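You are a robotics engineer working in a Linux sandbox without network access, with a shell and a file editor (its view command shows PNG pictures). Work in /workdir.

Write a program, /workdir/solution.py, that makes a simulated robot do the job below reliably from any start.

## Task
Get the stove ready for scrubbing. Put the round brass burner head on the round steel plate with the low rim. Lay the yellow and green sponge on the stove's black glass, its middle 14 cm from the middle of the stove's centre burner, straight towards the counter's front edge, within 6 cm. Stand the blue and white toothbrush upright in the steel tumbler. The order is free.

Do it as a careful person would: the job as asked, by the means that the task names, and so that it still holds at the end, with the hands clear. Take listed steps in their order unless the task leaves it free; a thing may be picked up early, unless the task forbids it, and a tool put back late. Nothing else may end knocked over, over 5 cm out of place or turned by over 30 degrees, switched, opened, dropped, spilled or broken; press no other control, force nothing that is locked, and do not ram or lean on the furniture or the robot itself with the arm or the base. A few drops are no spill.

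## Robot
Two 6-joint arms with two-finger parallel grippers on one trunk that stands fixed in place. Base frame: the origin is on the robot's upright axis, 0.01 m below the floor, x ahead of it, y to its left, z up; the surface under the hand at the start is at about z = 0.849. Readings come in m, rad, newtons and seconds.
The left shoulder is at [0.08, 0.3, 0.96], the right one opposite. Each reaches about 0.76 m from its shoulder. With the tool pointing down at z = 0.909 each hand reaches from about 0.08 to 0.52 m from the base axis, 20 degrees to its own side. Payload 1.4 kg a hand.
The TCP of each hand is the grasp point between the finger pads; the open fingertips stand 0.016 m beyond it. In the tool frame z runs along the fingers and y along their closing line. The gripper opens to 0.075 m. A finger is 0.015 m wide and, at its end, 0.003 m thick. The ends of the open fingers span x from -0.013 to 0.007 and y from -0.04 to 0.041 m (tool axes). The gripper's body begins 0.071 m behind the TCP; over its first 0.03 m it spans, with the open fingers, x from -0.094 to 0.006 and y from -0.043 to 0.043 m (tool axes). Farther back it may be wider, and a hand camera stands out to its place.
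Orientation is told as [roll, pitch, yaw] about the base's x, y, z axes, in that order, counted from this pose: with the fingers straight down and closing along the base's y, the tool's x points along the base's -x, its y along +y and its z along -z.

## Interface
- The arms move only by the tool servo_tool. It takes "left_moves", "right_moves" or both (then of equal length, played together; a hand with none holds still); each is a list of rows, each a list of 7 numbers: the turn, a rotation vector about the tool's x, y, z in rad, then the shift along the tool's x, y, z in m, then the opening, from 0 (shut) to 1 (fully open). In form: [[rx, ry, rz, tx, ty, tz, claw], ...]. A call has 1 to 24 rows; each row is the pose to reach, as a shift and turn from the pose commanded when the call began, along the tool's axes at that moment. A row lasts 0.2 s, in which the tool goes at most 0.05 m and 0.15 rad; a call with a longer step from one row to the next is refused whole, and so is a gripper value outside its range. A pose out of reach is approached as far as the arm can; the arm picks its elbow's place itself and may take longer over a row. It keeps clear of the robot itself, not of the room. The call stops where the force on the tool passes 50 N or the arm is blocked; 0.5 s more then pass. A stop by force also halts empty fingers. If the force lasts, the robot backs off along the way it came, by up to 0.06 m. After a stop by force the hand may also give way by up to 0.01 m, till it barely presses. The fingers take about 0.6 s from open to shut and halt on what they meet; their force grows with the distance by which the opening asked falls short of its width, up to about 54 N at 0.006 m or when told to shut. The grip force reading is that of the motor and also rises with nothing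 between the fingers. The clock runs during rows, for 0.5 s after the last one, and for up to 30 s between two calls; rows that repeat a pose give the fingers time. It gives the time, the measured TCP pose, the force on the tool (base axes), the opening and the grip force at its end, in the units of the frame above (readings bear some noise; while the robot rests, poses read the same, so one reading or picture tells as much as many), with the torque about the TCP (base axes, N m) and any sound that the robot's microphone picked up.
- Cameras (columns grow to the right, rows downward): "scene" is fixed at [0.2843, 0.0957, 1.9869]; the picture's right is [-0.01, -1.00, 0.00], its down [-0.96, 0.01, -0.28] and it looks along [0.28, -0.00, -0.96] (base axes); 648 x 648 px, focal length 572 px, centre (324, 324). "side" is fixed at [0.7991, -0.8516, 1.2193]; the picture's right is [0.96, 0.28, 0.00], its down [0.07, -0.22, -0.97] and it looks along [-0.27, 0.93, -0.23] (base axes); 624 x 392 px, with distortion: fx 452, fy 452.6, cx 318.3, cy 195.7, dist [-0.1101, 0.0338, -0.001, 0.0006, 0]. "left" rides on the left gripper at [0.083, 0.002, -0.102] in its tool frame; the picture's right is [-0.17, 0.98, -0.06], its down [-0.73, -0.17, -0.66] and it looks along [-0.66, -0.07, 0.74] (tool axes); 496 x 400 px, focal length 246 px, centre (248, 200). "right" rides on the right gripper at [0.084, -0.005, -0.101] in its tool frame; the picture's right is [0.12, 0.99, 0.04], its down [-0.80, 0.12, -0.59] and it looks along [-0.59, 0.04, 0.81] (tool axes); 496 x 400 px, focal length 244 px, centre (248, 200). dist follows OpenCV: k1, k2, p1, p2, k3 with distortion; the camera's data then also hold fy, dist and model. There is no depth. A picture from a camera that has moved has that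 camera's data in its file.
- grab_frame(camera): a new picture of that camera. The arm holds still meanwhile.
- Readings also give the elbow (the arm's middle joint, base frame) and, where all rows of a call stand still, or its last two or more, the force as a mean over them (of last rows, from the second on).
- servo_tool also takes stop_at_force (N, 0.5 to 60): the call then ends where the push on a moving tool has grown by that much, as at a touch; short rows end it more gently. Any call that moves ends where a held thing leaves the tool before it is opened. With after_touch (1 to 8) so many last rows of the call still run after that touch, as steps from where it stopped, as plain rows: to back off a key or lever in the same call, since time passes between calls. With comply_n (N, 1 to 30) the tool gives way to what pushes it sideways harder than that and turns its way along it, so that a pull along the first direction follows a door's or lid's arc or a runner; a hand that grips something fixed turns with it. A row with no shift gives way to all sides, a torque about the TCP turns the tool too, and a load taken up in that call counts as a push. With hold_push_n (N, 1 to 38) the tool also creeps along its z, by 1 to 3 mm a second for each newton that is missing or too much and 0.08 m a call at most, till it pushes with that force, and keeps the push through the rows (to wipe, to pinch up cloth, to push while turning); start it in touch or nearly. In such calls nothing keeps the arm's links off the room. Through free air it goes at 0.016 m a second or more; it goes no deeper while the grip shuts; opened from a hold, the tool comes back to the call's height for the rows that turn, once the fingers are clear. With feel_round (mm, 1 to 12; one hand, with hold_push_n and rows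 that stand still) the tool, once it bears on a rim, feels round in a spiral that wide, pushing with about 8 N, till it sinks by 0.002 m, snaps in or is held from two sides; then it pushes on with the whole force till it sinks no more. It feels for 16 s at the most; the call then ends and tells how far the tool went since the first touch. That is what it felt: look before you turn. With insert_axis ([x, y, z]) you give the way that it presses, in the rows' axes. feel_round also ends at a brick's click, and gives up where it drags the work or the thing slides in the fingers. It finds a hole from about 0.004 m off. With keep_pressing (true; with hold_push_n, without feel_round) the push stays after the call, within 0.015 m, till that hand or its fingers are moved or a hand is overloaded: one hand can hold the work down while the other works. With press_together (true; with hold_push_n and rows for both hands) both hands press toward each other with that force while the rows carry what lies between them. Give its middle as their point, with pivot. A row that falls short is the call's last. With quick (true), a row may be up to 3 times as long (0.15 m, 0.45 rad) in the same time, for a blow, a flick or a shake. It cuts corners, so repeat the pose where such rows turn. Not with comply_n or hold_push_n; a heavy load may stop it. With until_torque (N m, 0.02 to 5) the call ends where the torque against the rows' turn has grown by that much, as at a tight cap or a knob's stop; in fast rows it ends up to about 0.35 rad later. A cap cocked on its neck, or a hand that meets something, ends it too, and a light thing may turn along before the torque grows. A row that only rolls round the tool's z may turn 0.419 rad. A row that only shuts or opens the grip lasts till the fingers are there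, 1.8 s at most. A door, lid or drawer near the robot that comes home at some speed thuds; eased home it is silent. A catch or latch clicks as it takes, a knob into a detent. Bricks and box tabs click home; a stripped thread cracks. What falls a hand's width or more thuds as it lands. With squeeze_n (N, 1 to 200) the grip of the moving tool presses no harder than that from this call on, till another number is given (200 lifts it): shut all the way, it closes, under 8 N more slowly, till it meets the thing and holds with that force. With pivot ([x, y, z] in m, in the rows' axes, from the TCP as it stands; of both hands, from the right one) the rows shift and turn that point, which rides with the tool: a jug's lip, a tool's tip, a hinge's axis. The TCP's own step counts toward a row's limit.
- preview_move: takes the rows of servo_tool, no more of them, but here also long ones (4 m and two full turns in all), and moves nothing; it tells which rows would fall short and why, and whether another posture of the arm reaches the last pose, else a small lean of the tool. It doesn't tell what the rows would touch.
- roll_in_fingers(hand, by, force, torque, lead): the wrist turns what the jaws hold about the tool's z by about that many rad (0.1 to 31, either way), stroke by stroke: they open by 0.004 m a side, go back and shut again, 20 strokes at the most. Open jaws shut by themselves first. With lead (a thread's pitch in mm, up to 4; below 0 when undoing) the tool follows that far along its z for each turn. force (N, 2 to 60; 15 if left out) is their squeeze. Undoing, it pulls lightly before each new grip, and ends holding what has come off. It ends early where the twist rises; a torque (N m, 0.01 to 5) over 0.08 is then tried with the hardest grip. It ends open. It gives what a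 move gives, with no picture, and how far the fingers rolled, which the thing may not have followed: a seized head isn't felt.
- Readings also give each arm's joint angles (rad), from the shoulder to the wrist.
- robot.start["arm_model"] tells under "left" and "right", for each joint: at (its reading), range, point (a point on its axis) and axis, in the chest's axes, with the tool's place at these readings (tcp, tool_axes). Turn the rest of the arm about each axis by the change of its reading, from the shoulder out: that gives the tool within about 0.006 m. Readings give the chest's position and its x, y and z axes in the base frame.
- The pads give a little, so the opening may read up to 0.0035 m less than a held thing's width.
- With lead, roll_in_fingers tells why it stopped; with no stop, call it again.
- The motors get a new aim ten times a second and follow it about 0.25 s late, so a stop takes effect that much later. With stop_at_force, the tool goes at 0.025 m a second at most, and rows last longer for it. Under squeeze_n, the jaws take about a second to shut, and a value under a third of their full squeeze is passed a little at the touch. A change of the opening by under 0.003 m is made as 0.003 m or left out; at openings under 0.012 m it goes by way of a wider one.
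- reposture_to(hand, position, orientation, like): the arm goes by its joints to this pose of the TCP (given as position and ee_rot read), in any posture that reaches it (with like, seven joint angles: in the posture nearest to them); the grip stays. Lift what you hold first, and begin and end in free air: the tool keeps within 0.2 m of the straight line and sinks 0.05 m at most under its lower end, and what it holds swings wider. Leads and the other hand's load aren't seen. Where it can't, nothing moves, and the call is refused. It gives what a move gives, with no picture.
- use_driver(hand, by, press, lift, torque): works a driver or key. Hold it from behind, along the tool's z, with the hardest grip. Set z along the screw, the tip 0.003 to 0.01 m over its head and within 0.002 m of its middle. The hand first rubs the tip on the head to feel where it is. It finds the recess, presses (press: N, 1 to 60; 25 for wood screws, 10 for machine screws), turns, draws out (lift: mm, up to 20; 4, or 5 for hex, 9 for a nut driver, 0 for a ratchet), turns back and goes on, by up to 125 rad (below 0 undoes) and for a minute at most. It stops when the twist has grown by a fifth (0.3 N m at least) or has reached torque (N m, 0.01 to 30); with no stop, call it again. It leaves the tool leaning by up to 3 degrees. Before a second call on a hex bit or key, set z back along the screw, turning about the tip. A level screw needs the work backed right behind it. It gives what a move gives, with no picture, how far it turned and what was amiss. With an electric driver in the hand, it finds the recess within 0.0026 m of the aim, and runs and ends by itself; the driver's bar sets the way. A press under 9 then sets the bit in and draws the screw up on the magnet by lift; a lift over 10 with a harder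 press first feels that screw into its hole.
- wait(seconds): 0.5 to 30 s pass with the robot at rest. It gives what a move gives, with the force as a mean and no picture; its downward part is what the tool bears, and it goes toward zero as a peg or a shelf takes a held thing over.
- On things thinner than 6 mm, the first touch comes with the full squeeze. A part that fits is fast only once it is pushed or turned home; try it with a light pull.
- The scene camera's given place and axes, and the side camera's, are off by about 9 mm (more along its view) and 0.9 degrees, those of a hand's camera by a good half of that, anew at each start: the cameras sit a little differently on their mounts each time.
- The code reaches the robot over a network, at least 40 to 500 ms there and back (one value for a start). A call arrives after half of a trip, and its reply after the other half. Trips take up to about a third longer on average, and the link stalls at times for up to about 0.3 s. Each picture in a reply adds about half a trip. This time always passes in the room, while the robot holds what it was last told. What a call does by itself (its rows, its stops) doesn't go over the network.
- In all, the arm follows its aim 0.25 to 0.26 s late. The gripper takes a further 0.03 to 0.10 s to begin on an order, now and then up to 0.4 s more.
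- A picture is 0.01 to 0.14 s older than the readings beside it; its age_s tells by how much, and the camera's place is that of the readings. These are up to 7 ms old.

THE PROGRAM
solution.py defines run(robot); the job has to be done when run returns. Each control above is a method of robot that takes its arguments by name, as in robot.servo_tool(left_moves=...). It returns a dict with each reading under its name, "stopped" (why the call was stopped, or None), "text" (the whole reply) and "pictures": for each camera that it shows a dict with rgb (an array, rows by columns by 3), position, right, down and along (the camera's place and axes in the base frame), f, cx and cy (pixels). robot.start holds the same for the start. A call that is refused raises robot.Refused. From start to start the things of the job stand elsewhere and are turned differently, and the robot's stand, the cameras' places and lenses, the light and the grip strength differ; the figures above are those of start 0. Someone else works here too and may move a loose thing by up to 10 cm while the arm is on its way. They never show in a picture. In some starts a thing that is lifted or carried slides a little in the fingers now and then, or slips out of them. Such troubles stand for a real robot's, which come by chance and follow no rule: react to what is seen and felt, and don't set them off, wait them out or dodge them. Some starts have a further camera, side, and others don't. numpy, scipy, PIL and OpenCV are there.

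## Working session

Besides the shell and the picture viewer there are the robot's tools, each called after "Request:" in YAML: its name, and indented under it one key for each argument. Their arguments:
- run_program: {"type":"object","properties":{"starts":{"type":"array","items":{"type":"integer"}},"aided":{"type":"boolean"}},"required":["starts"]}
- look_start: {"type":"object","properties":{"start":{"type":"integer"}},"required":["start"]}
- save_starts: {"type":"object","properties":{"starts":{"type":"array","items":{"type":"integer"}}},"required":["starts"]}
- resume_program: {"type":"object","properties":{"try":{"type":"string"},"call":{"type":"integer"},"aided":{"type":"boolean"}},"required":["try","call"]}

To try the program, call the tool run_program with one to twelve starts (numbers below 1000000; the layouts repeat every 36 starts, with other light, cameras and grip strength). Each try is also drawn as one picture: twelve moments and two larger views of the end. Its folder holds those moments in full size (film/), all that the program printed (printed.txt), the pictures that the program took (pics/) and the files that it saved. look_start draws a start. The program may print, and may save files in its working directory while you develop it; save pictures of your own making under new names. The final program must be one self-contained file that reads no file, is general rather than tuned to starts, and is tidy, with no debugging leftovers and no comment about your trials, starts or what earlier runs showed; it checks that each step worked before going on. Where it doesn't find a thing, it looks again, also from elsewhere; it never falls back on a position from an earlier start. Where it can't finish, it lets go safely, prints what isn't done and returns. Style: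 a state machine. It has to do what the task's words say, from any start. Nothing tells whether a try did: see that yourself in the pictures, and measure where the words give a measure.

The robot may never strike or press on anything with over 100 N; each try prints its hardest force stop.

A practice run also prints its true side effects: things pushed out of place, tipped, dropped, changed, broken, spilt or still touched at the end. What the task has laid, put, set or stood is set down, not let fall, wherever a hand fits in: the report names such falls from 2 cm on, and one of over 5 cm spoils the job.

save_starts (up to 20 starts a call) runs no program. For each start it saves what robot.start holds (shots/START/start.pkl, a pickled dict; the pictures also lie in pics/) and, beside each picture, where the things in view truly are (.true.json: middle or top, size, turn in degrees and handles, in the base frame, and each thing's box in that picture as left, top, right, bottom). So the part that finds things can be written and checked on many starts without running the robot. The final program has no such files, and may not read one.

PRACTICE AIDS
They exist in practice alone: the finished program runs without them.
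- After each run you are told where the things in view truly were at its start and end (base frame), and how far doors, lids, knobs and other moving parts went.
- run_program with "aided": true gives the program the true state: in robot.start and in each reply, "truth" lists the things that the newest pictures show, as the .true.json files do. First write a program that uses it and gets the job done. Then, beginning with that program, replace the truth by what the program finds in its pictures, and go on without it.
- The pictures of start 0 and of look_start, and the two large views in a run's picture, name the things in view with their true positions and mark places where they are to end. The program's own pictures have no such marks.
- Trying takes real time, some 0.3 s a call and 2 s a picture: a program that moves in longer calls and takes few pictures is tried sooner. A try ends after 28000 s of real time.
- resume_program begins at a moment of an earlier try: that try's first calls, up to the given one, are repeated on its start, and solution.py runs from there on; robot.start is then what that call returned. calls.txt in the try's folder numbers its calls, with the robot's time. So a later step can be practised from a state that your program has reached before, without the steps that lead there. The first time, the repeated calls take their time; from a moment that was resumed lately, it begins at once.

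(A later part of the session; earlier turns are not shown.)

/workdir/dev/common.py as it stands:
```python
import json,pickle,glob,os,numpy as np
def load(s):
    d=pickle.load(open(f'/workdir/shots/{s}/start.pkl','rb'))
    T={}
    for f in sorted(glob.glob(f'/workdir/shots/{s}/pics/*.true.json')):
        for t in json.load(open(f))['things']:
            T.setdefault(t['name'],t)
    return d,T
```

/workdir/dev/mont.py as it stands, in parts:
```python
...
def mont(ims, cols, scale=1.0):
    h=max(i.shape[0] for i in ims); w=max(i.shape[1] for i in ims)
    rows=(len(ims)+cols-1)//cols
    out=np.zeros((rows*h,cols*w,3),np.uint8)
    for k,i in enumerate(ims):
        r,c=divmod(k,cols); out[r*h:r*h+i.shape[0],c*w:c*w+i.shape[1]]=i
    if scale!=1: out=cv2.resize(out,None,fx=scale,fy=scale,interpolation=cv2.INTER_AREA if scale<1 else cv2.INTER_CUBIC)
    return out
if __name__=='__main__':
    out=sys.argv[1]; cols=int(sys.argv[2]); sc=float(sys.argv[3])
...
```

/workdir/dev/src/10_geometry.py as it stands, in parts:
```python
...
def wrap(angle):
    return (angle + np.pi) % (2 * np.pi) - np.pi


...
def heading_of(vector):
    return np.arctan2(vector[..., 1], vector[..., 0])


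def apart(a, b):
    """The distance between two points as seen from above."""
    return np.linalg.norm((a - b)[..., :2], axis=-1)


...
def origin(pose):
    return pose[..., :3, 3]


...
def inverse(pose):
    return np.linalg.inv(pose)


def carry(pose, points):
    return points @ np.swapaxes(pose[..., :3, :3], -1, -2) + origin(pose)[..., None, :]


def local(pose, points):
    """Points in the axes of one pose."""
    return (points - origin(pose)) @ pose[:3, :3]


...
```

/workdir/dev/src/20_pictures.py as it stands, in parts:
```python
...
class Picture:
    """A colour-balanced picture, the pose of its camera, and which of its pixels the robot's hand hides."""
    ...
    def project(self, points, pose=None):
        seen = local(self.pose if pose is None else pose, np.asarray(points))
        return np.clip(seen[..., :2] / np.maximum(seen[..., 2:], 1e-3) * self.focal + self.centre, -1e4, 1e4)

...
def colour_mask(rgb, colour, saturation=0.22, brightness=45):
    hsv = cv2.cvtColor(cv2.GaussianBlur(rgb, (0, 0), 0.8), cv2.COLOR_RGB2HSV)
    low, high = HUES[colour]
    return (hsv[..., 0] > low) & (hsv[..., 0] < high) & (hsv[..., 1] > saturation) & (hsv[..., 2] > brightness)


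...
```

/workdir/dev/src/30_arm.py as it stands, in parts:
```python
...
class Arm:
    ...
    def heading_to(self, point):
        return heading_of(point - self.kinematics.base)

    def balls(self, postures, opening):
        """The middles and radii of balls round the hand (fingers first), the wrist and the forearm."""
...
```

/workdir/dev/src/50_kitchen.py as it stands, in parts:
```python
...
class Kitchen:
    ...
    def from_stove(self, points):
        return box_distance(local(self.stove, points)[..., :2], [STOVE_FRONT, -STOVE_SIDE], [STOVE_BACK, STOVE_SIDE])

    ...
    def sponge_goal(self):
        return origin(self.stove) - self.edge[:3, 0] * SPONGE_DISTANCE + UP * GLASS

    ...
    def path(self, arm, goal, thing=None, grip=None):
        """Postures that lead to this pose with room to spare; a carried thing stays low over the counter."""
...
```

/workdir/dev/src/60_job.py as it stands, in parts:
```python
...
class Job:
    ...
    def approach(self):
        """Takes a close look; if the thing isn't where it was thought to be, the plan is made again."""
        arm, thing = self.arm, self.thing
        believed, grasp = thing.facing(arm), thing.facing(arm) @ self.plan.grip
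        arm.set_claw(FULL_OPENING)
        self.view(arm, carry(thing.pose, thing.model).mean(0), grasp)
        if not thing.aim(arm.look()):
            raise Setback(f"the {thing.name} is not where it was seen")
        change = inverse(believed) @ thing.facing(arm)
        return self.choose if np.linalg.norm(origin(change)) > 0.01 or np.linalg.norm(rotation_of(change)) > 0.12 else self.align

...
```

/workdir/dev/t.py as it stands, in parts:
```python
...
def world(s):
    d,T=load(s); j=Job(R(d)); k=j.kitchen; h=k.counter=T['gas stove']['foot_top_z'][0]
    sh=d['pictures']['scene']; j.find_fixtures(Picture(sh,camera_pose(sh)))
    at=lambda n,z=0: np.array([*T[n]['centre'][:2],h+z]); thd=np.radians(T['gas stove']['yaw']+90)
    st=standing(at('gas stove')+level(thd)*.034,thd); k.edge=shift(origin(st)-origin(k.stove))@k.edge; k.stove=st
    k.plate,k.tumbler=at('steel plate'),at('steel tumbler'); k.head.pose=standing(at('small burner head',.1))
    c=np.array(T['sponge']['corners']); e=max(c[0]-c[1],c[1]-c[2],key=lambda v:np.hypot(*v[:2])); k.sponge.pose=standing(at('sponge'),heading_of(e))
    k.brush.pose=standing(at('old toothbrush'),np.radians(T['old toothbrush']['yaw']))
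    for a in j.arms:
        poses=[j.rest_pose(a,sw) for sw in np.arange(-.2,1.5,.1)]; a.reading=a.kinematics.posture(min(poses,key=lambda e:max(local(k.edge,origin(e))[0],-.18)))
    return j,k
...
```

```bash
cd /workdir/runs/006_start0 && ls && cut -c1-330 trace.txt | head -120
```

```text
calls.txt
film
film.png
log.pkl
pics
printed.txt
solution.py
trace.txt
RAISE_HANDS [call 0 t 0 cpu 0]
MAP_ROOM [call 4 t 6 cpu 0]
SURVEY [call 5 t 6 cpu 1]
   found plate [15.1  2.8] tumbler [18.9 -2.1] | burner err [21.3 10.  -9. ] | sponge err [13.7  9.3 -9.5] | toothb err [18.  -5.2 -9.5] yaw -1
CHOOSE [call 8 t 14 cpu 3]
   plan burner head ('cost 3.39', 'left', 'tilt 72', 'x -0.005', 'q', array([-6., 64., 41.,  2.,  0.,  0.]), 'stop', None)
   !call 10 servo_tool None ['left_mean force: [1.24, 2.73, 2.13]', 'right_mean force: [1.97, -2.11, 2.7]']
   matches 21 of 7 pictures
   calib left [-0.  -0.6  0.6 -0.1  0.2  1.3] mount [-1.  -1.2 -5.6] counter 0.8476 [0.849, 0.963] ties 156 stove [6.  1.7] goal [819.1 233.6 947.6] edge 4.4
SURVEY [call 26 t 40 cpu 7]
   found plate [ 0.2 -4.2] tumbler [ 4.7 -8.7] | burner err [ 4.8 -0.2 -1.4] | sponge err [ 0.2 -0.  -1.9] | toothb err [  3.9 -12.2  -1.9] yaw -1
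CHOOSE [call 28 t 46 cpu 9]
   plan burner head ('cost 2.68', 'left', 'tilt 69', 'x -0.005', 'q', array([-7., 60., 45.,  6., -0., -0.]), 'stop', None)
APPROACH [call 28 t 46 cpu 10]
   !call 29 servo_tool None ['left_mean force: [1.05, 1.31, 0.22]', 'right_mean force: [1.9, -2.23, 3.01]']
   aim True misfit 0.39 scale 1.001 err [10.3 -4.6  2.4]
ALIGN [call 32 t 56 cpu 10]
   !call 33 servo_tool None ['left_mean force: [-3.07, 0.57, 0.48]', 'right_mean force: [2.27, -2.07, 2.52]']
   settle 0 miss [-1.8 -0.5  0.5]
   aim True misfit 0.73 scale 1.000 err [ 2.4 -3.2  4.4]
   settle 3 miss [-0.9  0.5 -3.8]
   aim True misfit 0.60 scale 1.000 err [ 2.5 -2.4  5.9]
   settle 2 miss [ 0.8  0.3 -0.6]
   aim True misfit 0.66 scale 1.000 err [ 3.2 -1.3  5.4]
   settle 4 miss [ 2.8 -0.4  1.5]
   aim True misfit 0.65 scale 1.000 err [2.8 0.8 4.7]
   settle 2 miss [-2.5 -0.6 -1. ]
   aim True misfit 0.68 scale 1.000 err [3.3 0.7 5.7]
GRASP [call 50 t 71 cpu 10]
   touch -1.9 miss [ 0.2  1.2 -8.6] z: 974.7/1 971.4/2 964.7/0 964.5/-0 964.4/1 963.7/1 963.9/1 963.4/1 963.4/3 962.7/3 962.5/2 962.3/3 961.9/3 961.3/3 961.0/3 961.4/4
   !call 67 servo_tool None ['left_mean force: [2.06, -0.51, 1.63]', 'right_mean force: [1.99, -2.4, 2.82]']
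   held misfit 0.40 scale 0.996 open 0.0666 seen err [12.3 -0.1  3.4] tilt 3/13 | assumed err [11.1 -1.3  5.6] tilt 3/5 | swing -9 slide [2.5 1.3 2. ]
TRANSPORT [call 69 t 89 cpu 10]
   target [464.4  22.6 873.6] tilt 45 q [-34.  25. 108.   2.   0.   0.] room 0.027
   held misfit 5.18 scale 1.066 open 0.0666 seen err [ 5.4 -6.6 -3.3] tilt 33/26 | assumed err [ 5.4 -6.6 -3.3] tilt 33/26 | swing -0 slide [-0.  0.  0.]
SET_DOWN [call 71 t 95 cpu 11]
   settle 3 miss [ 0.3 -0.2  0.5]
   touch 0.9 miss [ 8.8 -0.9 -8.4] z: 878.8/1 874.2/0 874.0/2 873.3/2 873.1/4 872.7/4 872.7/5 872.0/5 873.1/2
   !call 84 servo_tool None ['left_mean force: [-0.33, 0.2, 1.23]', 'right_mean force: [2.32, -2.12, 2.53]']
SURVEY [call 85 t 110 cpu 11]
   found plate [ 0.2 -4.2] tumbler [ 4.7 -8.7] | burner err [ 1.5 -6.9 -2.4] | sponge err [-0.2  0.3 -1.9] | toothb err [  4.4 -11.5  -1.9] yaw 1
CHOOSE [call 88 t 117 cpu 13]
   plan sponge ('cost 5.18', 'left', 'tilt 45', 'x -0.024', 'q', array([-14.,  12., 127.,  -1., -16., -17.]), 'stop', None)
APPROACH [call 88 t 117 cpu 14]
   !call 89 servo_tool None ['left_mean force: [0.32, -2.5, -2.84]', 'right_mean force: [2.46, -2.21, 2.66]']
   aim False misfit 3.03 scale 0.919 err [-0.2  0.3 -1.9]
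Setback: the sponge is not where it was seen
RECOVER [call 91 t 124 cpu 14]
SURVEY [call 92 t 127 cpu 14]
   found plate [ 0.2 -4.2] tumbler [ 4.7 -8.7] | burner err [ 1.4 -6.7 -2.4] | sponge err [-0.3 -0.  -1.9] | toothb err [  4.6 -11.1  -1.9] yaw 1
CHOOSE [call 94 t 131 cpu 16]
   plan sponge ('cost 5.18', 'left', 'tilt 45', 'x -0.024', 'q', array([-14.,  12., 127.,  -1., -16., -17.]), 'stop', None)
APPROACH [call 94 t 131 cpu 16]
   !call 95 servo_tool None ['left_mean force: [1.1, 0.2, -1.62]', 'right_mean force: [1.89, -2.44, 2.76]']
   aim False misfit 2.65 scale 0.916 err [-0.3 -0.  -1.9]
Setback: the sponge is not where it was seen
RECOVER [call 97 t 139 cpu 16]
SURVEY [call 98 t 141 cpu 16]
   found plate [ 0.2 -4.2] tumbler [ 4.7 -8.7] | burner err [ 1.5 -6.9 -2.4] | sponge err [-0.  -0.5 -1.9] | toothb err [  4.8 -10.7  -1.9] yaw 1
CHOOSE [call 100 t 145 cpu 18]
   plan sponge ('cost 5.18', 'left', 'tilt 45', 'x -0.024', 'q', array([-14.,  12., 126.,  -1., -16., -17.]), 'stop', None)
APPROACH [call 100 t 145 cpu 18]
   !call 101 servo_tool None ['left_mean force: [0.81, 0.28, -1.53]', 'right_mean force: [2.41, -1.88, 2.21]']
   aim False misfit 2.67 scale 0.916 err [-0.  -0.5 -1.9]
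Setback: the sponge is not where it was seen
RECOVER [call 103 t 153 cpu 18]
SURVEY [call 104 t 155 cpu 18]
   found plate [ 0.2 -4.2] tumbler [ 4.7 -8.7] | burner err [ 1.2 -5.3 -2.4] | sponge err [-0.2  0.1 -1.9] | toothb err [  3.7 -12.5  -1.9] yaw -1
CHOOSE [call 106 t 160 cpu 20]
   plan sponge ('cost 5.18', 'left', 'tilt 45', 'x -0.024', 'q', array([-14.,  12., 127.,  -1., -16., -17.]), 'stop', None)
APPROACH [call 106 t 160 cpu 20]
   !call 107 servo_tool None ['left_mean force: [0.89, 0.71, -1.12]', 'right_mean force: [1.92, -2.03, 2.94]']
   aim False misfit 2.78 scale 0.918 err [-0.2  0.1 -1.9]
Setback: the sponge is not where it was seen
RECOVER [call 109 t 167 cpu 20]
SURVEY [call 110 t 169 cpu 20]
   found plate [ 0.2 -4.2] tumbler [ 4.7 -8.7] | burner err [ 1.2 -5.3 -2.4] | sponge err [-0.1 -0.1 -1.9] | toothb err [  3.6 -12.7  -1.9] yaw -1
CHOOSE [call 112 t 174 cpu 22]
   plan sponge ('cost 5.18', 'left', 'tilt 45', 'x -0.024', 'q', array([-14.,  12., 127.,  -2., -15., -15.]), 'stop', None)
APPROACH [call 112 t 174 cpu 22]
   !call 113 servo_tool None ['left_mean force: [0.95, -0.36, -2.0]', 'right_mean force: [2.28, -1.94, 2.61]']
   aim False misfit 2.58 scale 0.915 err [-0.1 -0.1 -1.9]
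Setback: the sponge is not where it was seen
RECOVER [call 115 t 181 cpu 22]
SURVEY [call 116 t 183 cpu 22]
   found plate [ 0.2 -4.2] tumbler [ 4.7 -8.7] | burner err [ 1.4 -6.7 -2.4] | sponge err [-0.   0.  -1.9] | toothb err [  3.6 -12.6  -1.9] yaw -1
CHOOSE [call 118 t 188 cpu 24]
   plan sponge ('cost 5.18', 'left', 'tilt 45', 'x -0.024', 'q', array([-14.,  12., 126.,  -1., -16., -17.]), 'stop', None)
APPROACH [call 118 t 188 cpu 24]
   !call 119 servo_tool None ['left_mean force: [0.97, -0.99, -1.88]', 'right_mean force: [1.99, -2.29, 2.64]']
   aim False misfit 2.72 scale 0.919 err [-0.   0.  -1.9]
Setback: the sponge is not where it was seen
RECOVER [call 121 t 195 cpu 24]
SURVEY [call 122 t 197 cpu 24]
   found plate [ 0.2 -4.2] tumbler [ 4.7 -8.7] | burner err [ 1.4 -6.7 -2.4] | sponge err [-0.   0.  -1.9] | toothb err [  3.9 -12.2  -1.9] yaw -1
CHOOSE [call 124 t 202 cpu 26]
   plan sponge ('cost 5.18', 'left', 'tilt 45', 'x -0.024', 'q', array([-14.,  12., 126.,  -1., -16., -17.]), 'stop', None)
APPROACH [call 124 t 202 cpu 26]
   !call 125 servo_tool None ['left_mean force: [0.82, -1.75, -2.24]', 'right_mean force: [2.3, -1.84, 2.73]']
   aim False misfit 2.75 scale 0.914 err [-0.   0.  -1.9]
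Setback: the sponge is not where it was seen
RECOVER [call 127 t 209 cpu 26]
SURVEY [call 128 t 211 cpu 26]
   found plate [ 0.2 -4.2] tumbler [ 4.7 -8.7] | burner err [ 1.4 -6.7 -2.4] | sponge err [-0.2  0.1 -1.9] | toothb err [  3.7 -12.5  -1.9] yaw -1
CHOOSE [call 130 t 216 cpu 28]
   plan sponge ('cost 5.18', 'left', 'tilt 45', 'x -0.024', 'q', array([-14.,  12., 127.,  -1., -16., -17.]), 'stop', None)
APPROACH [call 130 t 216 cpu 28]
   !call 131 servo_tool None ['left_mean force: [1.03, 0.02, -2.31]', 'right_mean force: [1.8, -2.33, 2.5]']
   aim False misfit 2.95 scale 0.921 err [-0.2  0.1 -1.9]
Setback: the sponge is not where it was seen
RECOVER [call 133 t 223 cpu 29]
SURVEY [call 134 t 225 cpu 29]
   found plate [ 0.2 -4.2] tumbler [ 4.7 -8.7] | burner err [ 1.4 -6.7 -2.4] | sponge err [ 0.  -0.1 -1.9] | toothb err [  4.4 -11.5  -1.9] yaw 1
CHOOSE [call 136 t 230 cpu 30]
   plan toothbrush ('cost 4.43', 'right', 'tilt -0', 'x 0.009', 'q', array([-2., 43., 73., 65., -0., 25.]), 'stop', None)
   !call 138 servo_tool None ['left_mean force: [0.79, 0.5, -1.51]', 'right_mean force: [1.92, -2.21, 2.4]']
   matches 21 of 7 pictures
   calib right [ 1.2 -0.9  1.   2.4  2.7 -2. ] mount [ 5.4 -1.2 -8.1] counter 0.8489 [0.849, 0.963] ties 307 stove [-4.4 -9.4] goal [808.6 224.6 948.9] edge 3.1
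SURVEY [call 154 t 254 cpu 35]
   found plate [-8.5 -2.1] tumbler [-13.6  -2.8] | burner err [-6.9 -2.7 -1.1] | sponge err [-3.7  0.7 -0.6] | toothb err [-11.7  -3.4  -0.6] yaw -2
```

View /workdir/runs/006_start0/film.png

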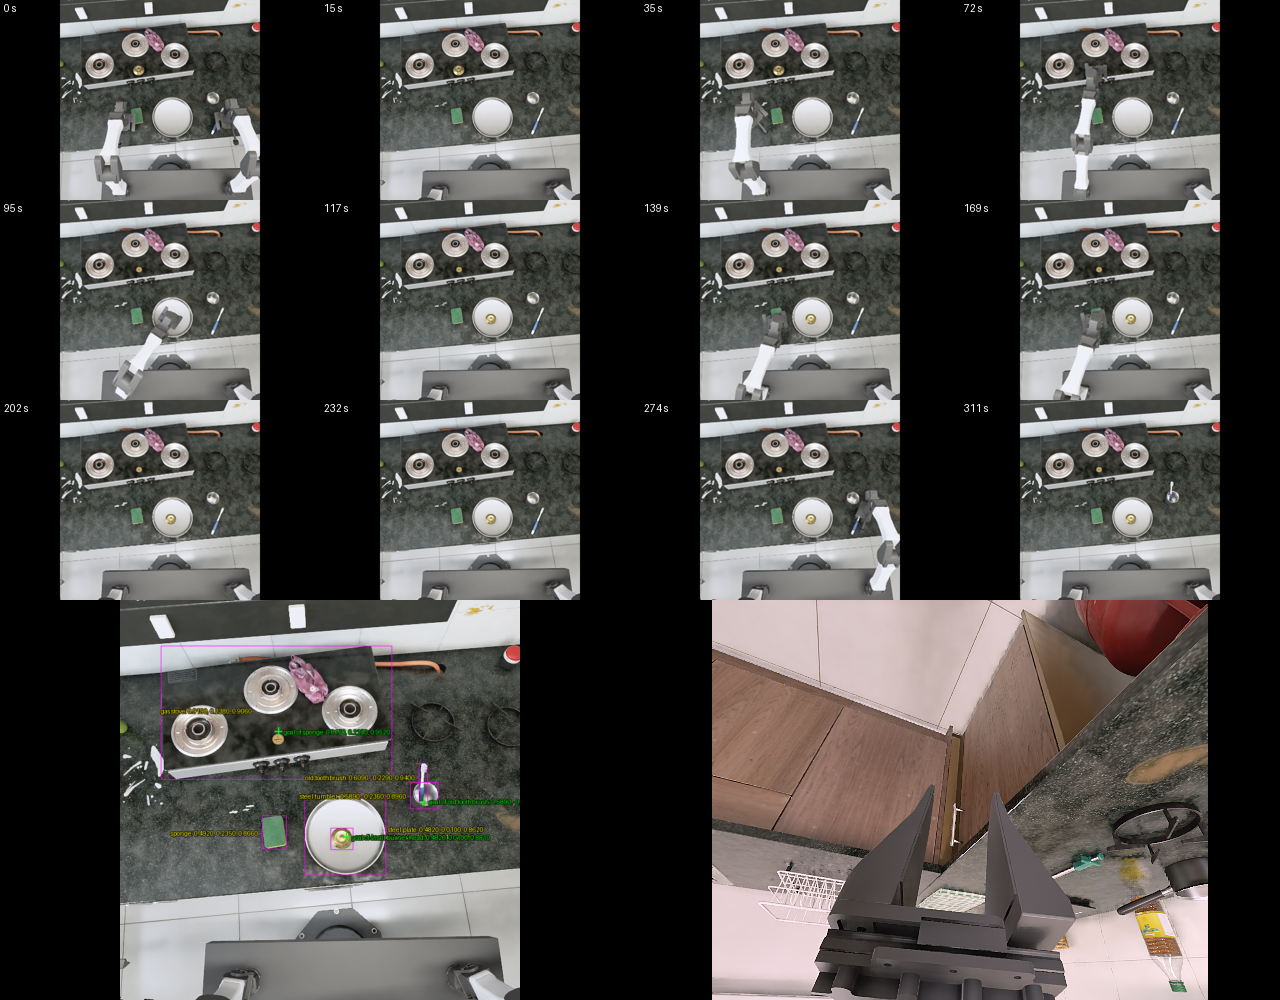

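```bash
cd /workdir/runs/006_start0 && cut -c1-330 trace.txt | grep -v "mean force" | tail -28; cd /workdir/dev; cat viewlog.py mont.py lib.py
cat > show.py <<'E'
"""show.py run sel out [cols scale]: montage of logged pictures with believed model (magenta) and true centre (cyan). sel: comma list of call numbers or state/thing filter"""
from lib import *
import pickle,sys
from mont import mont
N={"burner head": "small burner head", "sponge": "sponge", "toothbrush": "old toothbrush"}
C={"burner head":BurnerHead,"sponge":Sponge,"toothbrush":Toothbrush}
def load_log(run):
    import glob
    return pickle.load(open(sorted(glob.glob(f'/workdir/runs/{run}/log.pkl'))[-1],'rb'))
def pic(e):
    rgb=cv2.imdecode(e['png'],1)
    p=Picture(dict(rgb=rgb,f=e['f'],cx=e['c'][0],cy=e['c'][1]),e['pose'])
    p.hidden=np.unpackbits(e['hidden'])[:p.grey.size].reshape(p.grey.shape); p.raw=rgb
    return p
def draw(e,marks=True):
    p=pic(e); im=p.raw.copy()
    if marks:
        cs,_=cv2.findContours(p.hidden,cv2.RETR_LIST,cv2.CHAIN_APPROX_NONE); cv2.drawContours(im,cs,-1,(255,128,0),1)
        if e['thing'] and e['cam']!='scene':
            pose=e['believed'] if e['grip'] is None else e['tool']@inverse(e['grip'])
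            if pose is not None:
                cv2.polylines(im,[cv2.convexHull(p.project(carry(pose,C[e['thing']].model)).astype(np.int32))],True,(255,0,255),1)
    cv2.putText(im,'%d %s'%(e['n'],e['state']),(4,16),0,.55,(255,255,0),1)
    return im
if __name__=='__main__':
    L=load_log(sys.argv[1]); sel=sys.argv[2].split(',')
    if sel==['list']:
        print([(e['n'],e['state'][:5],e['cam'][0]) for e in L]); sys.exit()
    es=[e for e in L if str(e['n']) in sel]
    m=mont([draw(e,len(sys.argv)<6)[...,::-1] for e in es],int(sys.argv[3]) if len(sys.argv)>3 else 3,float(sys.argv[4]) if len(sys.argv)>4 else 1)
    cv2.imwrite('/workdir/dev/m1.png',m)
E
python3 show.py 006_start0 list
```

```text
CHOOSE [call 136 t 230 cpu 30]
   plan toothbrush ('cost 4.43', 'right', 'tilt -0', 'x 0.009', 'q', array([-2., 43., 73., 65., -0., 25.]), 'stop', None)
   matches 21 of 7 pictures
   calib right [ 1.2 -0.9  1.   2.4  2.7 -2. ] mount [ 5.4 -1.2 -8.1] counter 0.8489 [0.849, 0.963] ties 307 stove [-4.4 -9.4] goal [808.6 224.6 948.9] edge 3.1
SURVEY [call 154 t 254 cpu 35]
   found plate [-8.5 -2.1] tumbler [-13.6  -2.8] | burner err [-6.9 -2.7 -1.1] | sponge err [-3.7  0.7 -0.6] | toothb err [-11.7  -3.4  -0.6] yaw -2
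CHOOSE [call 156 t 260 cpu 36]
   plan toothbrush ('cost 4.26', 'right', 'tilt -0', 'x 0.009', 'q', array([-1., 38., 80., 62., -0., 29.]), 'stop', None)
APPROACH [call 156 t 260 cpu 36]
   aim True misfit 0.70 scale 1.007 err [-12.3  -1.4   1.2] yaw -1
ALIGN [call 159 t 267 cpu 37]
   settle 0 miss [-0.5  0.5  2.6]
   aim True misfit 0.53 scale 1.011 err [-13.1  -3.1   4.1] yaw -1
GRASP [call 162 t 270 cpu 37]
   touch -0.4 miss [ 0.3  0.2 -0.4] z: 880.0/2 877.2/2 872.5/2 869.0/2 866.6/3 866.4/4 866.1/8 866.9/2
   held misfit 0.51 scale 0.996 open 0.0106 seen err [-12.5  -1.1   3.9] yaw -0 tilt 1/5 | assumed err [-12.6  -1.9   4.3] yaw -0 tilt 1/0 | swing 5 slide [-0.3  0.8  1.2]
TRANSPORT [call 173 t 281 cpu 37]
   tumbler [-13.6   0.2] ['0.67', '0.52']
   target [ 564.3 -237.2  957.5] tilt 84 q [  7.  18. 133. -55.   0.   0.] room 0.008
   held misfit 0.23 scale 0.996 open 0.0106 seen err [-7.6 -0.   0.7] yaw 177 tilt 83/95 | assumed err [-10.2  -2.6   2.2] yaw 0 tilt 83/84 | swing -12 slide [2.8 2.2 1.4]
SET_DOWN [call 177 t 291 cpu 38]
   settle 0 miss [-3.3  0.3 -1.4]
   touch 2.4 miss [ 2.6 -0.1 -4.3] z: 976.8/2 972.7/2 969.2/1 968.8/2 968.5/4 968.4/4 968.1/3 968.9/-0
SURVEY [call 187 t 305 cpu 38]
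   found plate [-8.5 -2.1] tumbler [-13.6  -3.8] | burner err [-7.7 -1.1 -1.1] | sponge err [-3.6  0.8 -0.6] | toothb err [ 23.9 -31.3 -82.6] yaw -26 tilt 62/0
The burner head is on the plate.
The sponge is NOT on the glass before the centre burner.
The toothbrush is upright in the tumbler.
import pickle,sys,cv2,re
from mont import mont
L=pickle.load(open(sys.argv[1]+'/log.pkl','rb'))
ims=[]
for tag,cam,r in L:
    if re.search(sys.argv[2],cam+':'+tag):
        i=r['pictures'][cam]['rgb'][:,:,::-1].copy(); cv2.putText(i,cam+':'+tag,(4,14),0,0.5,(0,255,255),1); ims.append(i)
cv2.imwrite('/workdir/dev/'+sys.argv[5],mont(ims,int(sys.argv[3]),float(sys.argv[4])))
import sys, cv2, numpy as np
def mont(ims, cols, scale=1.0):
    h=max(i.shape[0] for i in ims); w=max(i.shape[1] for i in ims)
    rows=(len(ims)+cols-1)//cols
    out=np.zeros((rows*h,cols*w,3),np.uint8)
    for k,i in enumerate(ims):
        r,c=divmod(k,cols); out[r*h:r*h+i.shape[0],c*w:c*w+i.shape[1]]=i
    if scale!=1: out=cv2.resize(out,None,fx=scale,fy=scale,interpolation=cv2.INTER_AREA if scale<1 else cv2.INTER_CUBIC)
    return out
if __name__=='__main__':
    out=sys.argv[1]; cols=int(sys.argv[2]); sc=float(sys.argv[3])
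    ims=[]
    for f in sys.argv[4:]:
        i=cv2.imread(f); cv2.putText(i,f[-34:],(4,14),0,0.5,(0,255,255),1); ims.append(i)
    cv2.imwrite(out,mont(ims,cols,sc))
import glob
from common import *
from mont import mont
exec(''.join(open(f).read() for f in sorted(glob.glob('/workdir/dev/src/*.py'))))
np.set_printoptions(precision=3,suppress=True,linewidth=200)
[(5, 'map_r', 's'), (8, 'surve', 's'), (9, 'choos', 's'), (12, 'choos', 'l'), (14, 'choos', 'l'), (16, 'choos', 'l'), (18, 'choos', 'l'), (20, 'choos', 'l'), (22, 'choos', 'l'), (24, 'choos', 'l'), (26, 'choos', 'l'), (28, 'surve', 's'), (32, 'appro', 'l'), (35, 'align', 'l'), (39, 'align', 'l'), (42, 'align', 'l'), (47, 'align', 'l'), (50, 'align', 'l'), (69, 'grasp', 'l'), (71, 'trans', 'l'), (88, 'surve', 's'), (91, 'appro', 'l'), (94, 'surve', 's'), (97, 'appro', 'l'), (100, 'surve', 's'), (103, 'appro', 'l'), (106, 'surve', 's'), (109, 'appro', 'l'), (112, 'surve', 's'), (115, 'appro', 'l'), (118, 'surve', 's'), (121, 'appro', 'l'), (124, 'surve', 's'), (127, 'appro', 'l'), (130, 'surve', 's'), (133, 'appro', 'l'), (136, 'surve', 's'), (137, 'choos', 's'), (140, 'choos', 'r'), (142, 'choos', 'r'), (144, 'choos', 'r'), (146, 'choos', 'r'), (148, 'choos', 'r'), (150, 'choos', 'r'), (152, 'choos', 'r'), (154, 'choos', 'r'), (156, 'surve', 's'), (159, 'appro', 'r'), (162, 'align', 'r'), (173, 'grasp', 'r'), (175, 'trans', 'r'), (177, 'trans', 'r'), (189, 'surve', 's')]
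```

```bash
cd /workdir/dev; python3 show.py 006_start0 12,32,50,69,71,91,140,159,162,173,175,177 3 1
```

```text
(no output)
```

View /workdir/dev/m1.png

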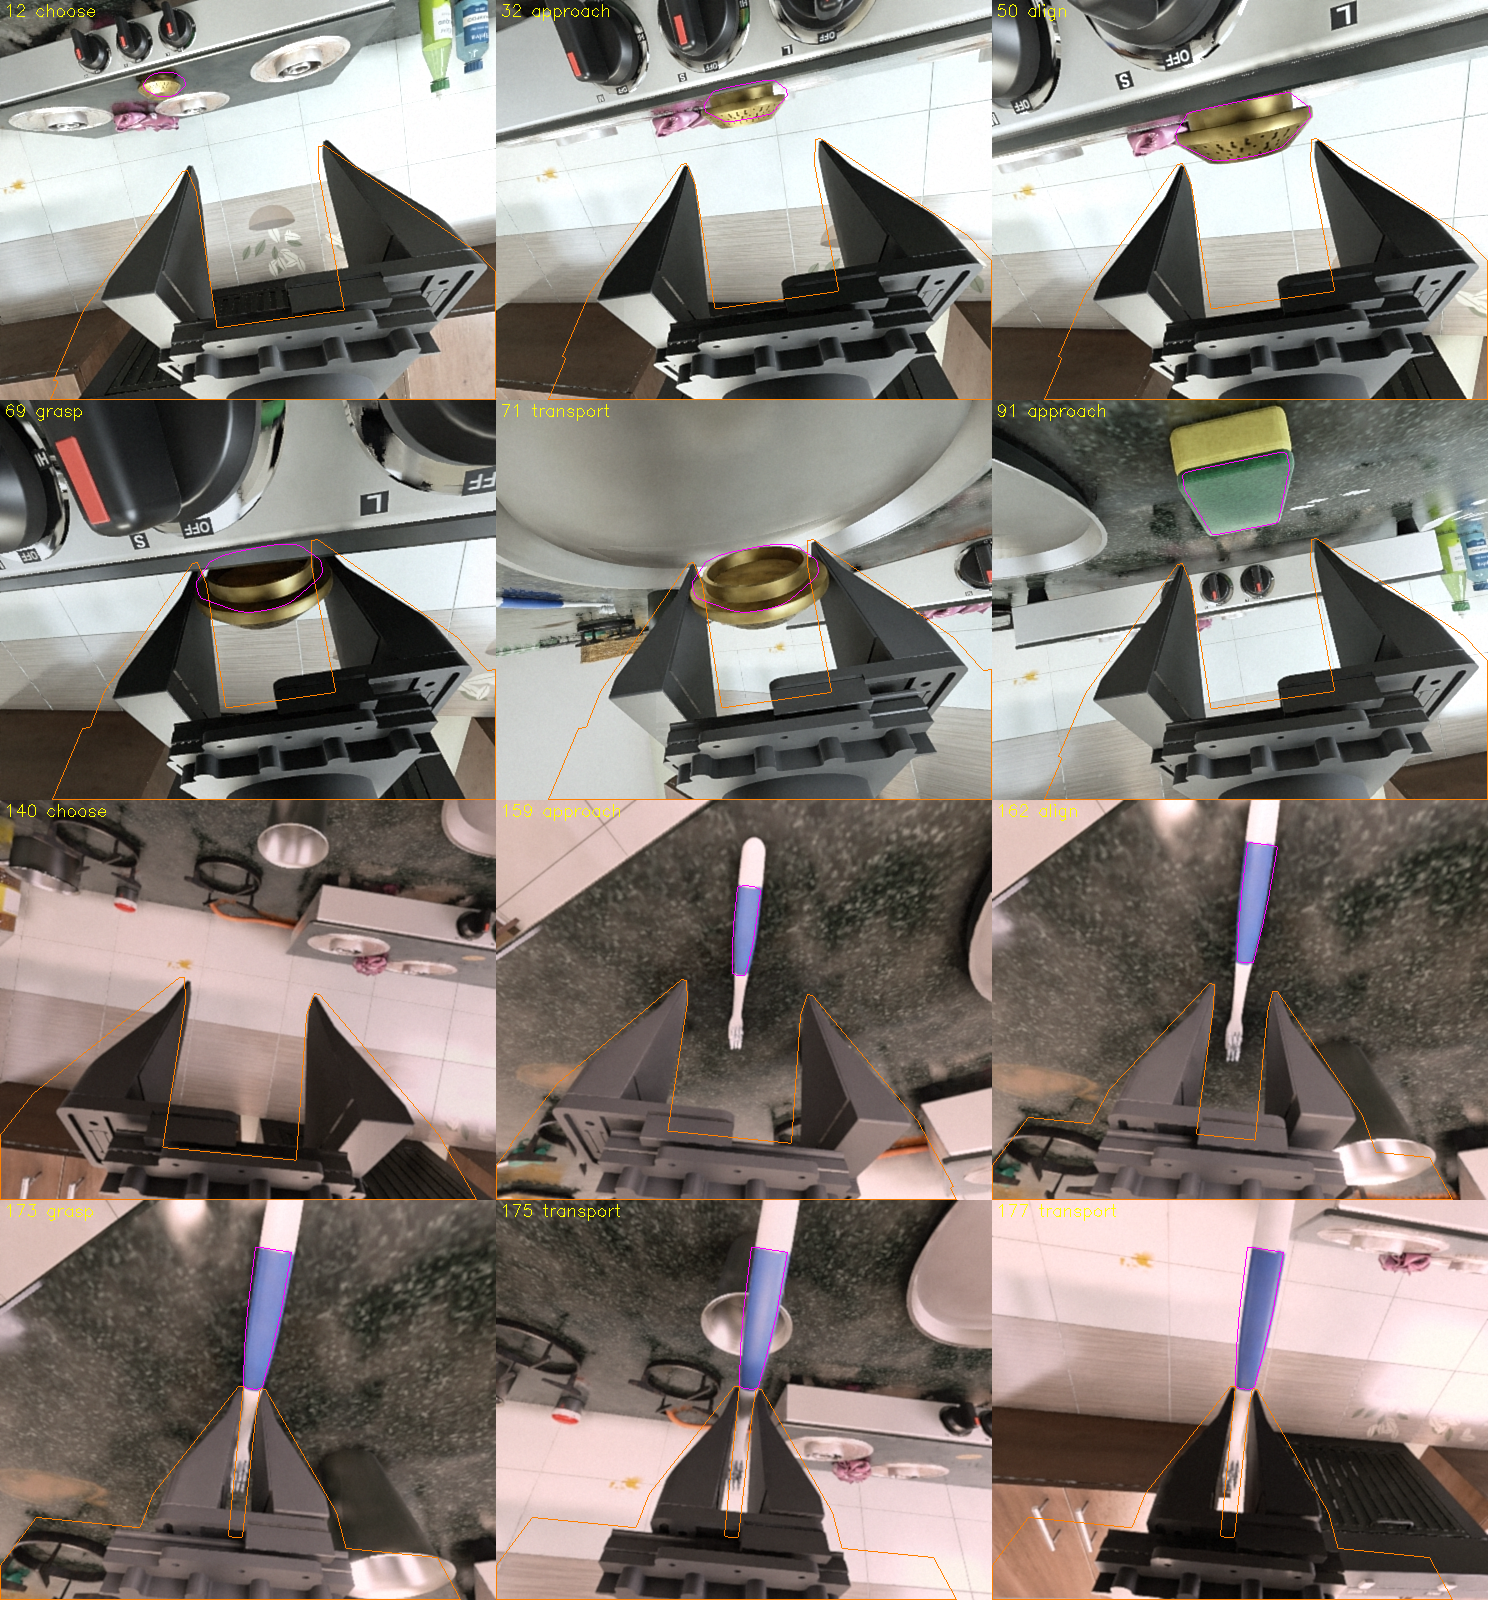

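```bash
cd /workdir/dev; cat > a.py <<'E'
from show import *
L=load_log('006_start0'); e=[x for x in L if x['n']==91][0]; p=pic(e)
m=colour_mask(p.rgb,'green'); y=colour_mask(p.rgb,'yellow')
hsv=cv2.cvtColor(cv2.GaussianBlur(p.rgb,(0,0),.8),cv2.COLOR_RGB2HSV)
im=p.raw.copy(); im2=p.raw.copy(); im2[m]=(255,0,255); im2[y]=(255,128,0)
c=lambda i: i[0:160,140:340,::-1]
s=np.repeat((hsv[...,1:2]*255).astype(np.uint8),3,2); ch=np.repeat(np.clip(hsv[...,1:2]*hsv[...,2:]*3,0,255).astype(np.uint8),3,2)
cv2.imwrite('m1.png',mont([c(im),c(im2),c(s),c(ch)],2,3))
print(hsv[90,240],hsv[30,240],hsv[60,240],hsv[100,160],hsv[40,320]); print(e['truth']['sponge'])
E
python3 a.py
```

```text
[145.446   0.239 128.922] [ 50.697   0.499 157.699] [91.243  0.499 61.664] [192.332   0.041  93.165] [79.677  0.032 93.742]
{'name': 'sponge', 'centre': [0.492, 0.235, 0.866], 'corners': [[0.541, 0.212, 0.853], [0.532, 0.271, 0.853], [0.444, 0.259, 0.866], [0.452, 0.199, 0.853]], 'top_z': 0.881}
```

View /workdir/dev/m1.png

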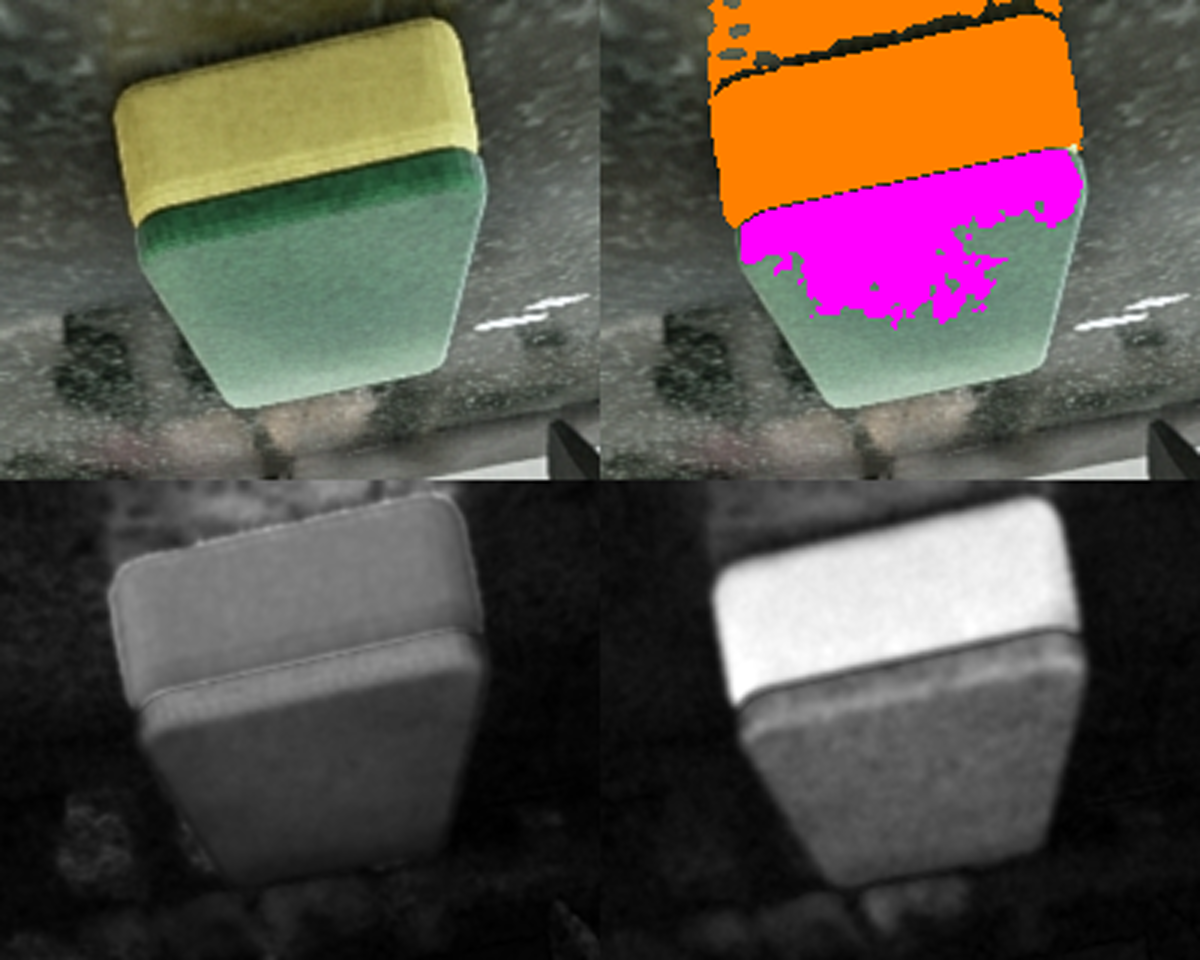

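```bash
cd /workdir/dev; cat > a.py <<'E'
from t import *
for s in range(36):
    j,k=world(s); o=[]
    for t in (k.sponge,k.brush):
        p=origin(t.pose); 
        for a in j.arms:
            o.append('%s %.2f %4.0f'%(a.hand[0],apart(p,a.kinematics.base),np.degrees(wrap(heading_of(t.pose[:3,0])-a.heading_to(p)))))
        pts=carry(t.pose,t.balls[:,:3])
        o.append('stove %.2f edge %.2f plate %.2f tumb %.2f |'%(k.from_stove(pts).min(),local(k.edge,p)[0],apart(pts,k.plate).min()-.125,apart(pts,k.tumbler).min()-.037))
    print('%2d'%s,*o,'T %.2f %.2f st %.2f'%(*[apart(k.tumbler,a.kinematics.base) for a in j.arms],k.from_stove(k.tumbler)),'G %.2f %.2f'%tuple(apart(k.sponge_goal(),a.kinematics.base) for a in j.arms))
E
python3 a.py; python3 - <<'E'
import sys; sys.path.insert(0,'/workdir/dev')
from lib import *
ims=[]
for s in (2,6,9,11,24,26,29,15,22):
    d,T=load(s); i=d['pictures']['scene']['rgb'][:,:,::-1].copy(); cv2.putText(i,str(s),(4,30),0,1,(0,255,255),2); ims.append(i)
cv2.imwrite('/workdir/dev/m1.png',mont(ims,3,.75))
E
```

```text
 0 l 0.44   16 r 0.69  -43 stove 0.19 edge 0.19 plate 0.08 tumb 0.43 | l 0.70   28 r 0.39  -31 stove 0.29 edge 0.11 plate 0.14 tumb 0.06 | T 0.75 0.52 st 0.20 G 0.76 0.92
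 1 l 0.51  -29 r 0.81  -77 stove 0.13 edge 0.11 plate 0.09 tumb 0.47 | l 0.76  166 r 0.51  114 stove 0.27 edge 0.06 plate 0.15 tumb 0.08 | T 0.79 0.61 st 0.18 G 0.77 0.98
 2 l 0.31  -73 r 0.91  -65 stove 0.18 edge 0.11 plate 0.07 tumb 0.40 | l 0.63   80 r 1.10   54 stove 0.15 edge 0.15 plate 0.21 tumb 0.08 | T 0.51 1.00 st 0.22 G 0.62 1.22
 3 l 0.48  -15 r 0.80  -63 stove 0.04 edge 0.23 plate 0.11 tumb 0.50 | l 0.53 -120 r 0.40  161 stove 0.13 edge 0.10 plate 0.07 tumb 0.07 | T 0.64 0.41 st 0.22 G 0.66 0.90
 4 l 0.52   36 r 0.78  -14 stove 0.09 edge 0.18 plate 0.06 tumb 0.53 | l 0.77    2 r 0.43  -49 stove 0.33 edge 0.06 plate 0.23 tumb 0.09 | T 0.83 0.56 st 0.23 G 0.74 0.93
 5 l 0.42  -45 r 0.84  -88 stove 0.16 edge 0.12 plate 0.17 tumb 0.52 | l 0.57  119 r 0.30   39 stove 0.26 edge 0.05 plate 0.12 tumb 0.06 | T 0.62 0.45 st 0.21 G 0.68 0.96
 6 l 0.40   61 r 0.82   18 stove 0.23 edge 0.06 plate 0.08 tumb 0.39 | l 0.61  -25 r 0.46  -92 stove 0.21 edge 0.16 plate 0.13 tumb 0.10 | T 0.61 0.60 st 0.08 G 0.73 0.99
 7 l 0.46    5 r 0.93  -28 stove 0.06 edge 0.21 plate 0.09 tumb 0.42 | l 0.37  124 r 0.44   28 stove 0.25 edge 0.02 plate 0.07 tumb 0.09 | T 0.47 0.54 st 0.19 G 0.64 1.05
 8 l 0.40  -20 r 0.69  -80 stove 0.18 edge 0.09 plate 0.10 tumb 0.38 | l 0.79  176 r 0.49  127 stove 0.26 edge 0.14 plate 0.16 tumb 0.06 | T 0.67 0.50 st 0.18 G 0.72 0.91
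 9 l 0.36   58 r 0.80   13 stove 0.25 edge 0.04 plate 0.09 tumb 0.51 | l 0.59  -66 r 0.44 -136 stove 0.16 edge 0.17 plate 0.10 tumb 0.05 | T 0.66 0.52 st 0.20 G 0.72 0.99
10 l 0.28   -4 r 0.88   -2 stove 0.19 edge 0.11 plate 0.07 tumb 0.32 | l 0.62 -104 r 1.06 -133 stove 0.28 edge 0.07 plate 0.20 tumb 0.12 | T 0.53 1.05 st 0.23 G 0.61 1.21
11 l 0.49   25 r 0.86  -18 stove 0.12 edge 0.15 plate 0.05 tumb 0.44 | l 0.60  -58 r 0.39 -129 stove 0.24 edge 0.09 plate 0.18 tumb 0.04 | T 0.62 0.52 st 0.18 G 0.73 1.00
12 l 0.39  -88 r 0.73 -143 stove 0.24 edge 0.12 plate 0.04 tumb 0.53 | l 0.58 -159 r 0.42  130 stove 0.13 edge 0.17 plate 0.11 tumb 0.11 | T 0.68 0.36 st 0.29 G 0.75 0.91
13 l 0.25  -29 r 0.55 -117 stove 0.23 edge 0.04 plate 0.10 tumb 0.54 | l 0.72 -123 r 0.38  180 stove 0.10 edge 0.17 plate 0.15 tumb 0.05 | T 0.80 0.41 st 0.21 G 0.61 0.75
14 l 0.45   41 r 0.84   -2 stove 0.11 edge 0.21 plate 0.09 tumb 0.35 | l 0.51  151 r 0.29   57 stove 0.36 edge 0.03 plate 0.14 tumb 0.12 | T 0.49 0.49 st 0.21 G 0.68 0.95
15 l 0.48   13 r 0.46  -67 stove 0.22 edge 0.07 plate 0.14 tumb 0.47 | l 0.96  147 r 0.43  122 stove 0.24 edge 0.06 plate 0.11 tumb 0.03 | T 0.93 0.45 st 0.20 G 0.81 0.73
16 l 0.44   99 r 0.65   36 stove 0.18 edge 0.18 plate 0.11 tumb 0.56 | l 0.76    1 r 0.33  -49 stove 0.41 edge 0.05 plate 0.13 tumb 0.04 | T 0.84 0.44 st 0.34 G 0.75 0.88
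17 l 0.49  -45 r 0.52 -118 stove 0.12 edge 0.14 plate 0.07 tumb 0.37 | l 0.89 -100 r 0.40 -134 stove 0.20 edge 0.14 plate 0.19 tumb 0.06 | T 0.82 0.42 st 0.12 G 0.71 0.72
18 l 0.45   -6 r 0.51  -83 stove 0.18 edge 0.08 plate 0.06 tumb 0.41 | l 0.94 -119 r 0.52 -155 stove 0.19 edge 0.12 plate 0.23 tumb 0.07 | T 0.87 0.53 st 0.14 G 0.74 0.77
19 l 0.41  -33 r 0.74  -87 stove 0.22 edge 0.12 plate 0.09 tumb 0.47 | l 0.61  147 r 0.30   73 stove 0.38 edge 0.05 plate 0.12 tumb 0.08 | T 0.66 0.41 st 0.32 G 0.76 0.99
20 l 0.50   20 r 0.91  -17 stove 0.12 edge 0.21 plate 0.05 tumb 0.42 | l 0.47  137 r 0.43   54 stove 0.40 edge 0.04 plate 0.11 tumb 0.11 | T 0.57 0.57 st 0.28 G 0.75 1.08
21 l 0.45  -75 r 0.80 -123 stove 0.12 edge 0.22 plate 0.10 tumb 0.38 | l 0.60  158 r 0.27   82 stove 0.40 edge 0.03 plate 0.17 tumb 0.18 | T 0.61 0.51 st 0.19 G 0.70 0.98
22 l 0.40   60 r 0.60  -11 stove 0.20 edge 0.06 plate 0.09 tumb 0.43 | l 0.83   70 r 0.46   25 stove 0.17 edge 0.09 plate 0.20 tumb 0.04 | T 0.77 0.45 st 0.21 G 0.73 0.83
23 l 0.44   51 r 0.69   -8 stove 0.15 edge 0.17 plate 0.09 tumb 0.42 | l 0.62  150 r 0.31   78 stove 0.35 edge 0.02 plate 0.04 tumb 0.09 | T 0.70 0.44 st 0.25 G 0.72 0.89
24 l 0.54 -105 r 0.90 -146 stove 0.07 edge 0.22 plate 0.11 tumb 0.45 | l 0.57  119 r 0.41   46 stove 0.19 edge 0.12 plate 0.13 tumb 0.07 | T 0.63 0.55 st 0.14 G 0.71 0.98
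25 l 0.54  -66 r 0.84 -111 stove 0.10 edge 0.19 plate 0.15 tumb 0.45 | l 0.71 -154 r 0.44  149 stove 0.31 edge 0.08 plate 0.17 tumb 0.06 | T 0.67 0.50 st 0.26 G 0.77 0.99
26 l 0.58  -52 r 0.52 -118 stove 0.07 edge 0.22 plate 0.13 tumb 0.53 | l 0.88 -122 r 0.39 -156 stove 0.14 edge 0.10 plate 0.07 tumb 0.08 | T 1.03 0.53 st 0.23 G 0.76 0.67
27 l 0.45   46 r 0.50  -31 stove 0.22 edge 0.06 plate 0.11 tumb 0.41 | l 0.89  -64 r 0.38  -96 stove 0.24 edge 0.06 plate 0.15 tumb 0.06 | T 0.84 0.45 st 0.15 G 0.78 0.77
28 l 0.43  -82 r 0.89 -117 stove 0.13 edge 0.16 plate 0.06 tumb 0.47 | l 0.46  -32 r 0.37 -124 stove 0.30 edge 0.04 plate 0.16 tumb 0.09 | T 0.52 0.49 st 0.21 G 0.66 1.01
29 l 0.60   97 r 0.65   39 stove 0.06 edge 0.22 plate 0.09 tumb 0.43 | l 0.81   60 r 0.37   16 stove 0.20 edge 0.06 plate 0.15 tumb 0.04 | T 0.91 0.53 st 0.14 G 0.78 0.79
30 l 0.41   35 r 0.81  -12 stove 0.11 edge 0.16 plate 0.06 tumb 0.42 | l 0.59  -56 r 0.30 -134 stove 0.25 edge 0.08 plate 0.19 tumb 0.08 | T 0.59 0.49 st 0.14 G 0.65 0.93
31 l 0.42  -28 r 0.61  -97 stove 0.18 edge 0.11 plate 0.06 tumb 0.38 | l 0.69   -2 r 0.37  -62 stove 0.27 edge 0.05 plate 0.05 tumb 0.12 | T 0.78 0.54 st 0.11 G 0.71 0.85
32 l 0.48   81 r 0.78   31 stove 0.08 edge 0.21 plate 0.12 tumb 0.55 | l 0.73  153 r 0.39   98 stove 0.29 edge 0.04 plate 0.15 tumb 0.05 | T 0.76 0.47 st 0.27 G 0.68 0.90
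33 l 0.49  -71 r 0.74 -125 stove 0.16 edge 0.19 plate 0.06 tumb 0.37 | l 0.64  -23 r 0.31  -92 stove 0.27 edge 0.05 plate 0.13 tumb 0.14 | T 0.68 0.49 st 0.10 G 0.77 0.88
34 l 0.66   76 r 0.38   12 stove 0.11 edge 0.17 plate 0.06 tumb 0.39 | l 1.12 -178 r 0.56  166 stove 0.27 edge 0.11 plate 0.14 tumb 0.10 | T 1.07 0.56 st 0.15 G 0.81 0.62
35 l 0.48  109 r 0.57   40 stove 0.15 edge 0.16 plate 0.10 tumb 0.39 | l 0.85   37 r 0.35    1 stove 0.27 edge 0.08 plate 0.20 tumb 0.13 | T 0.81 0.43 st 0.13 G 0.75 0.75
```

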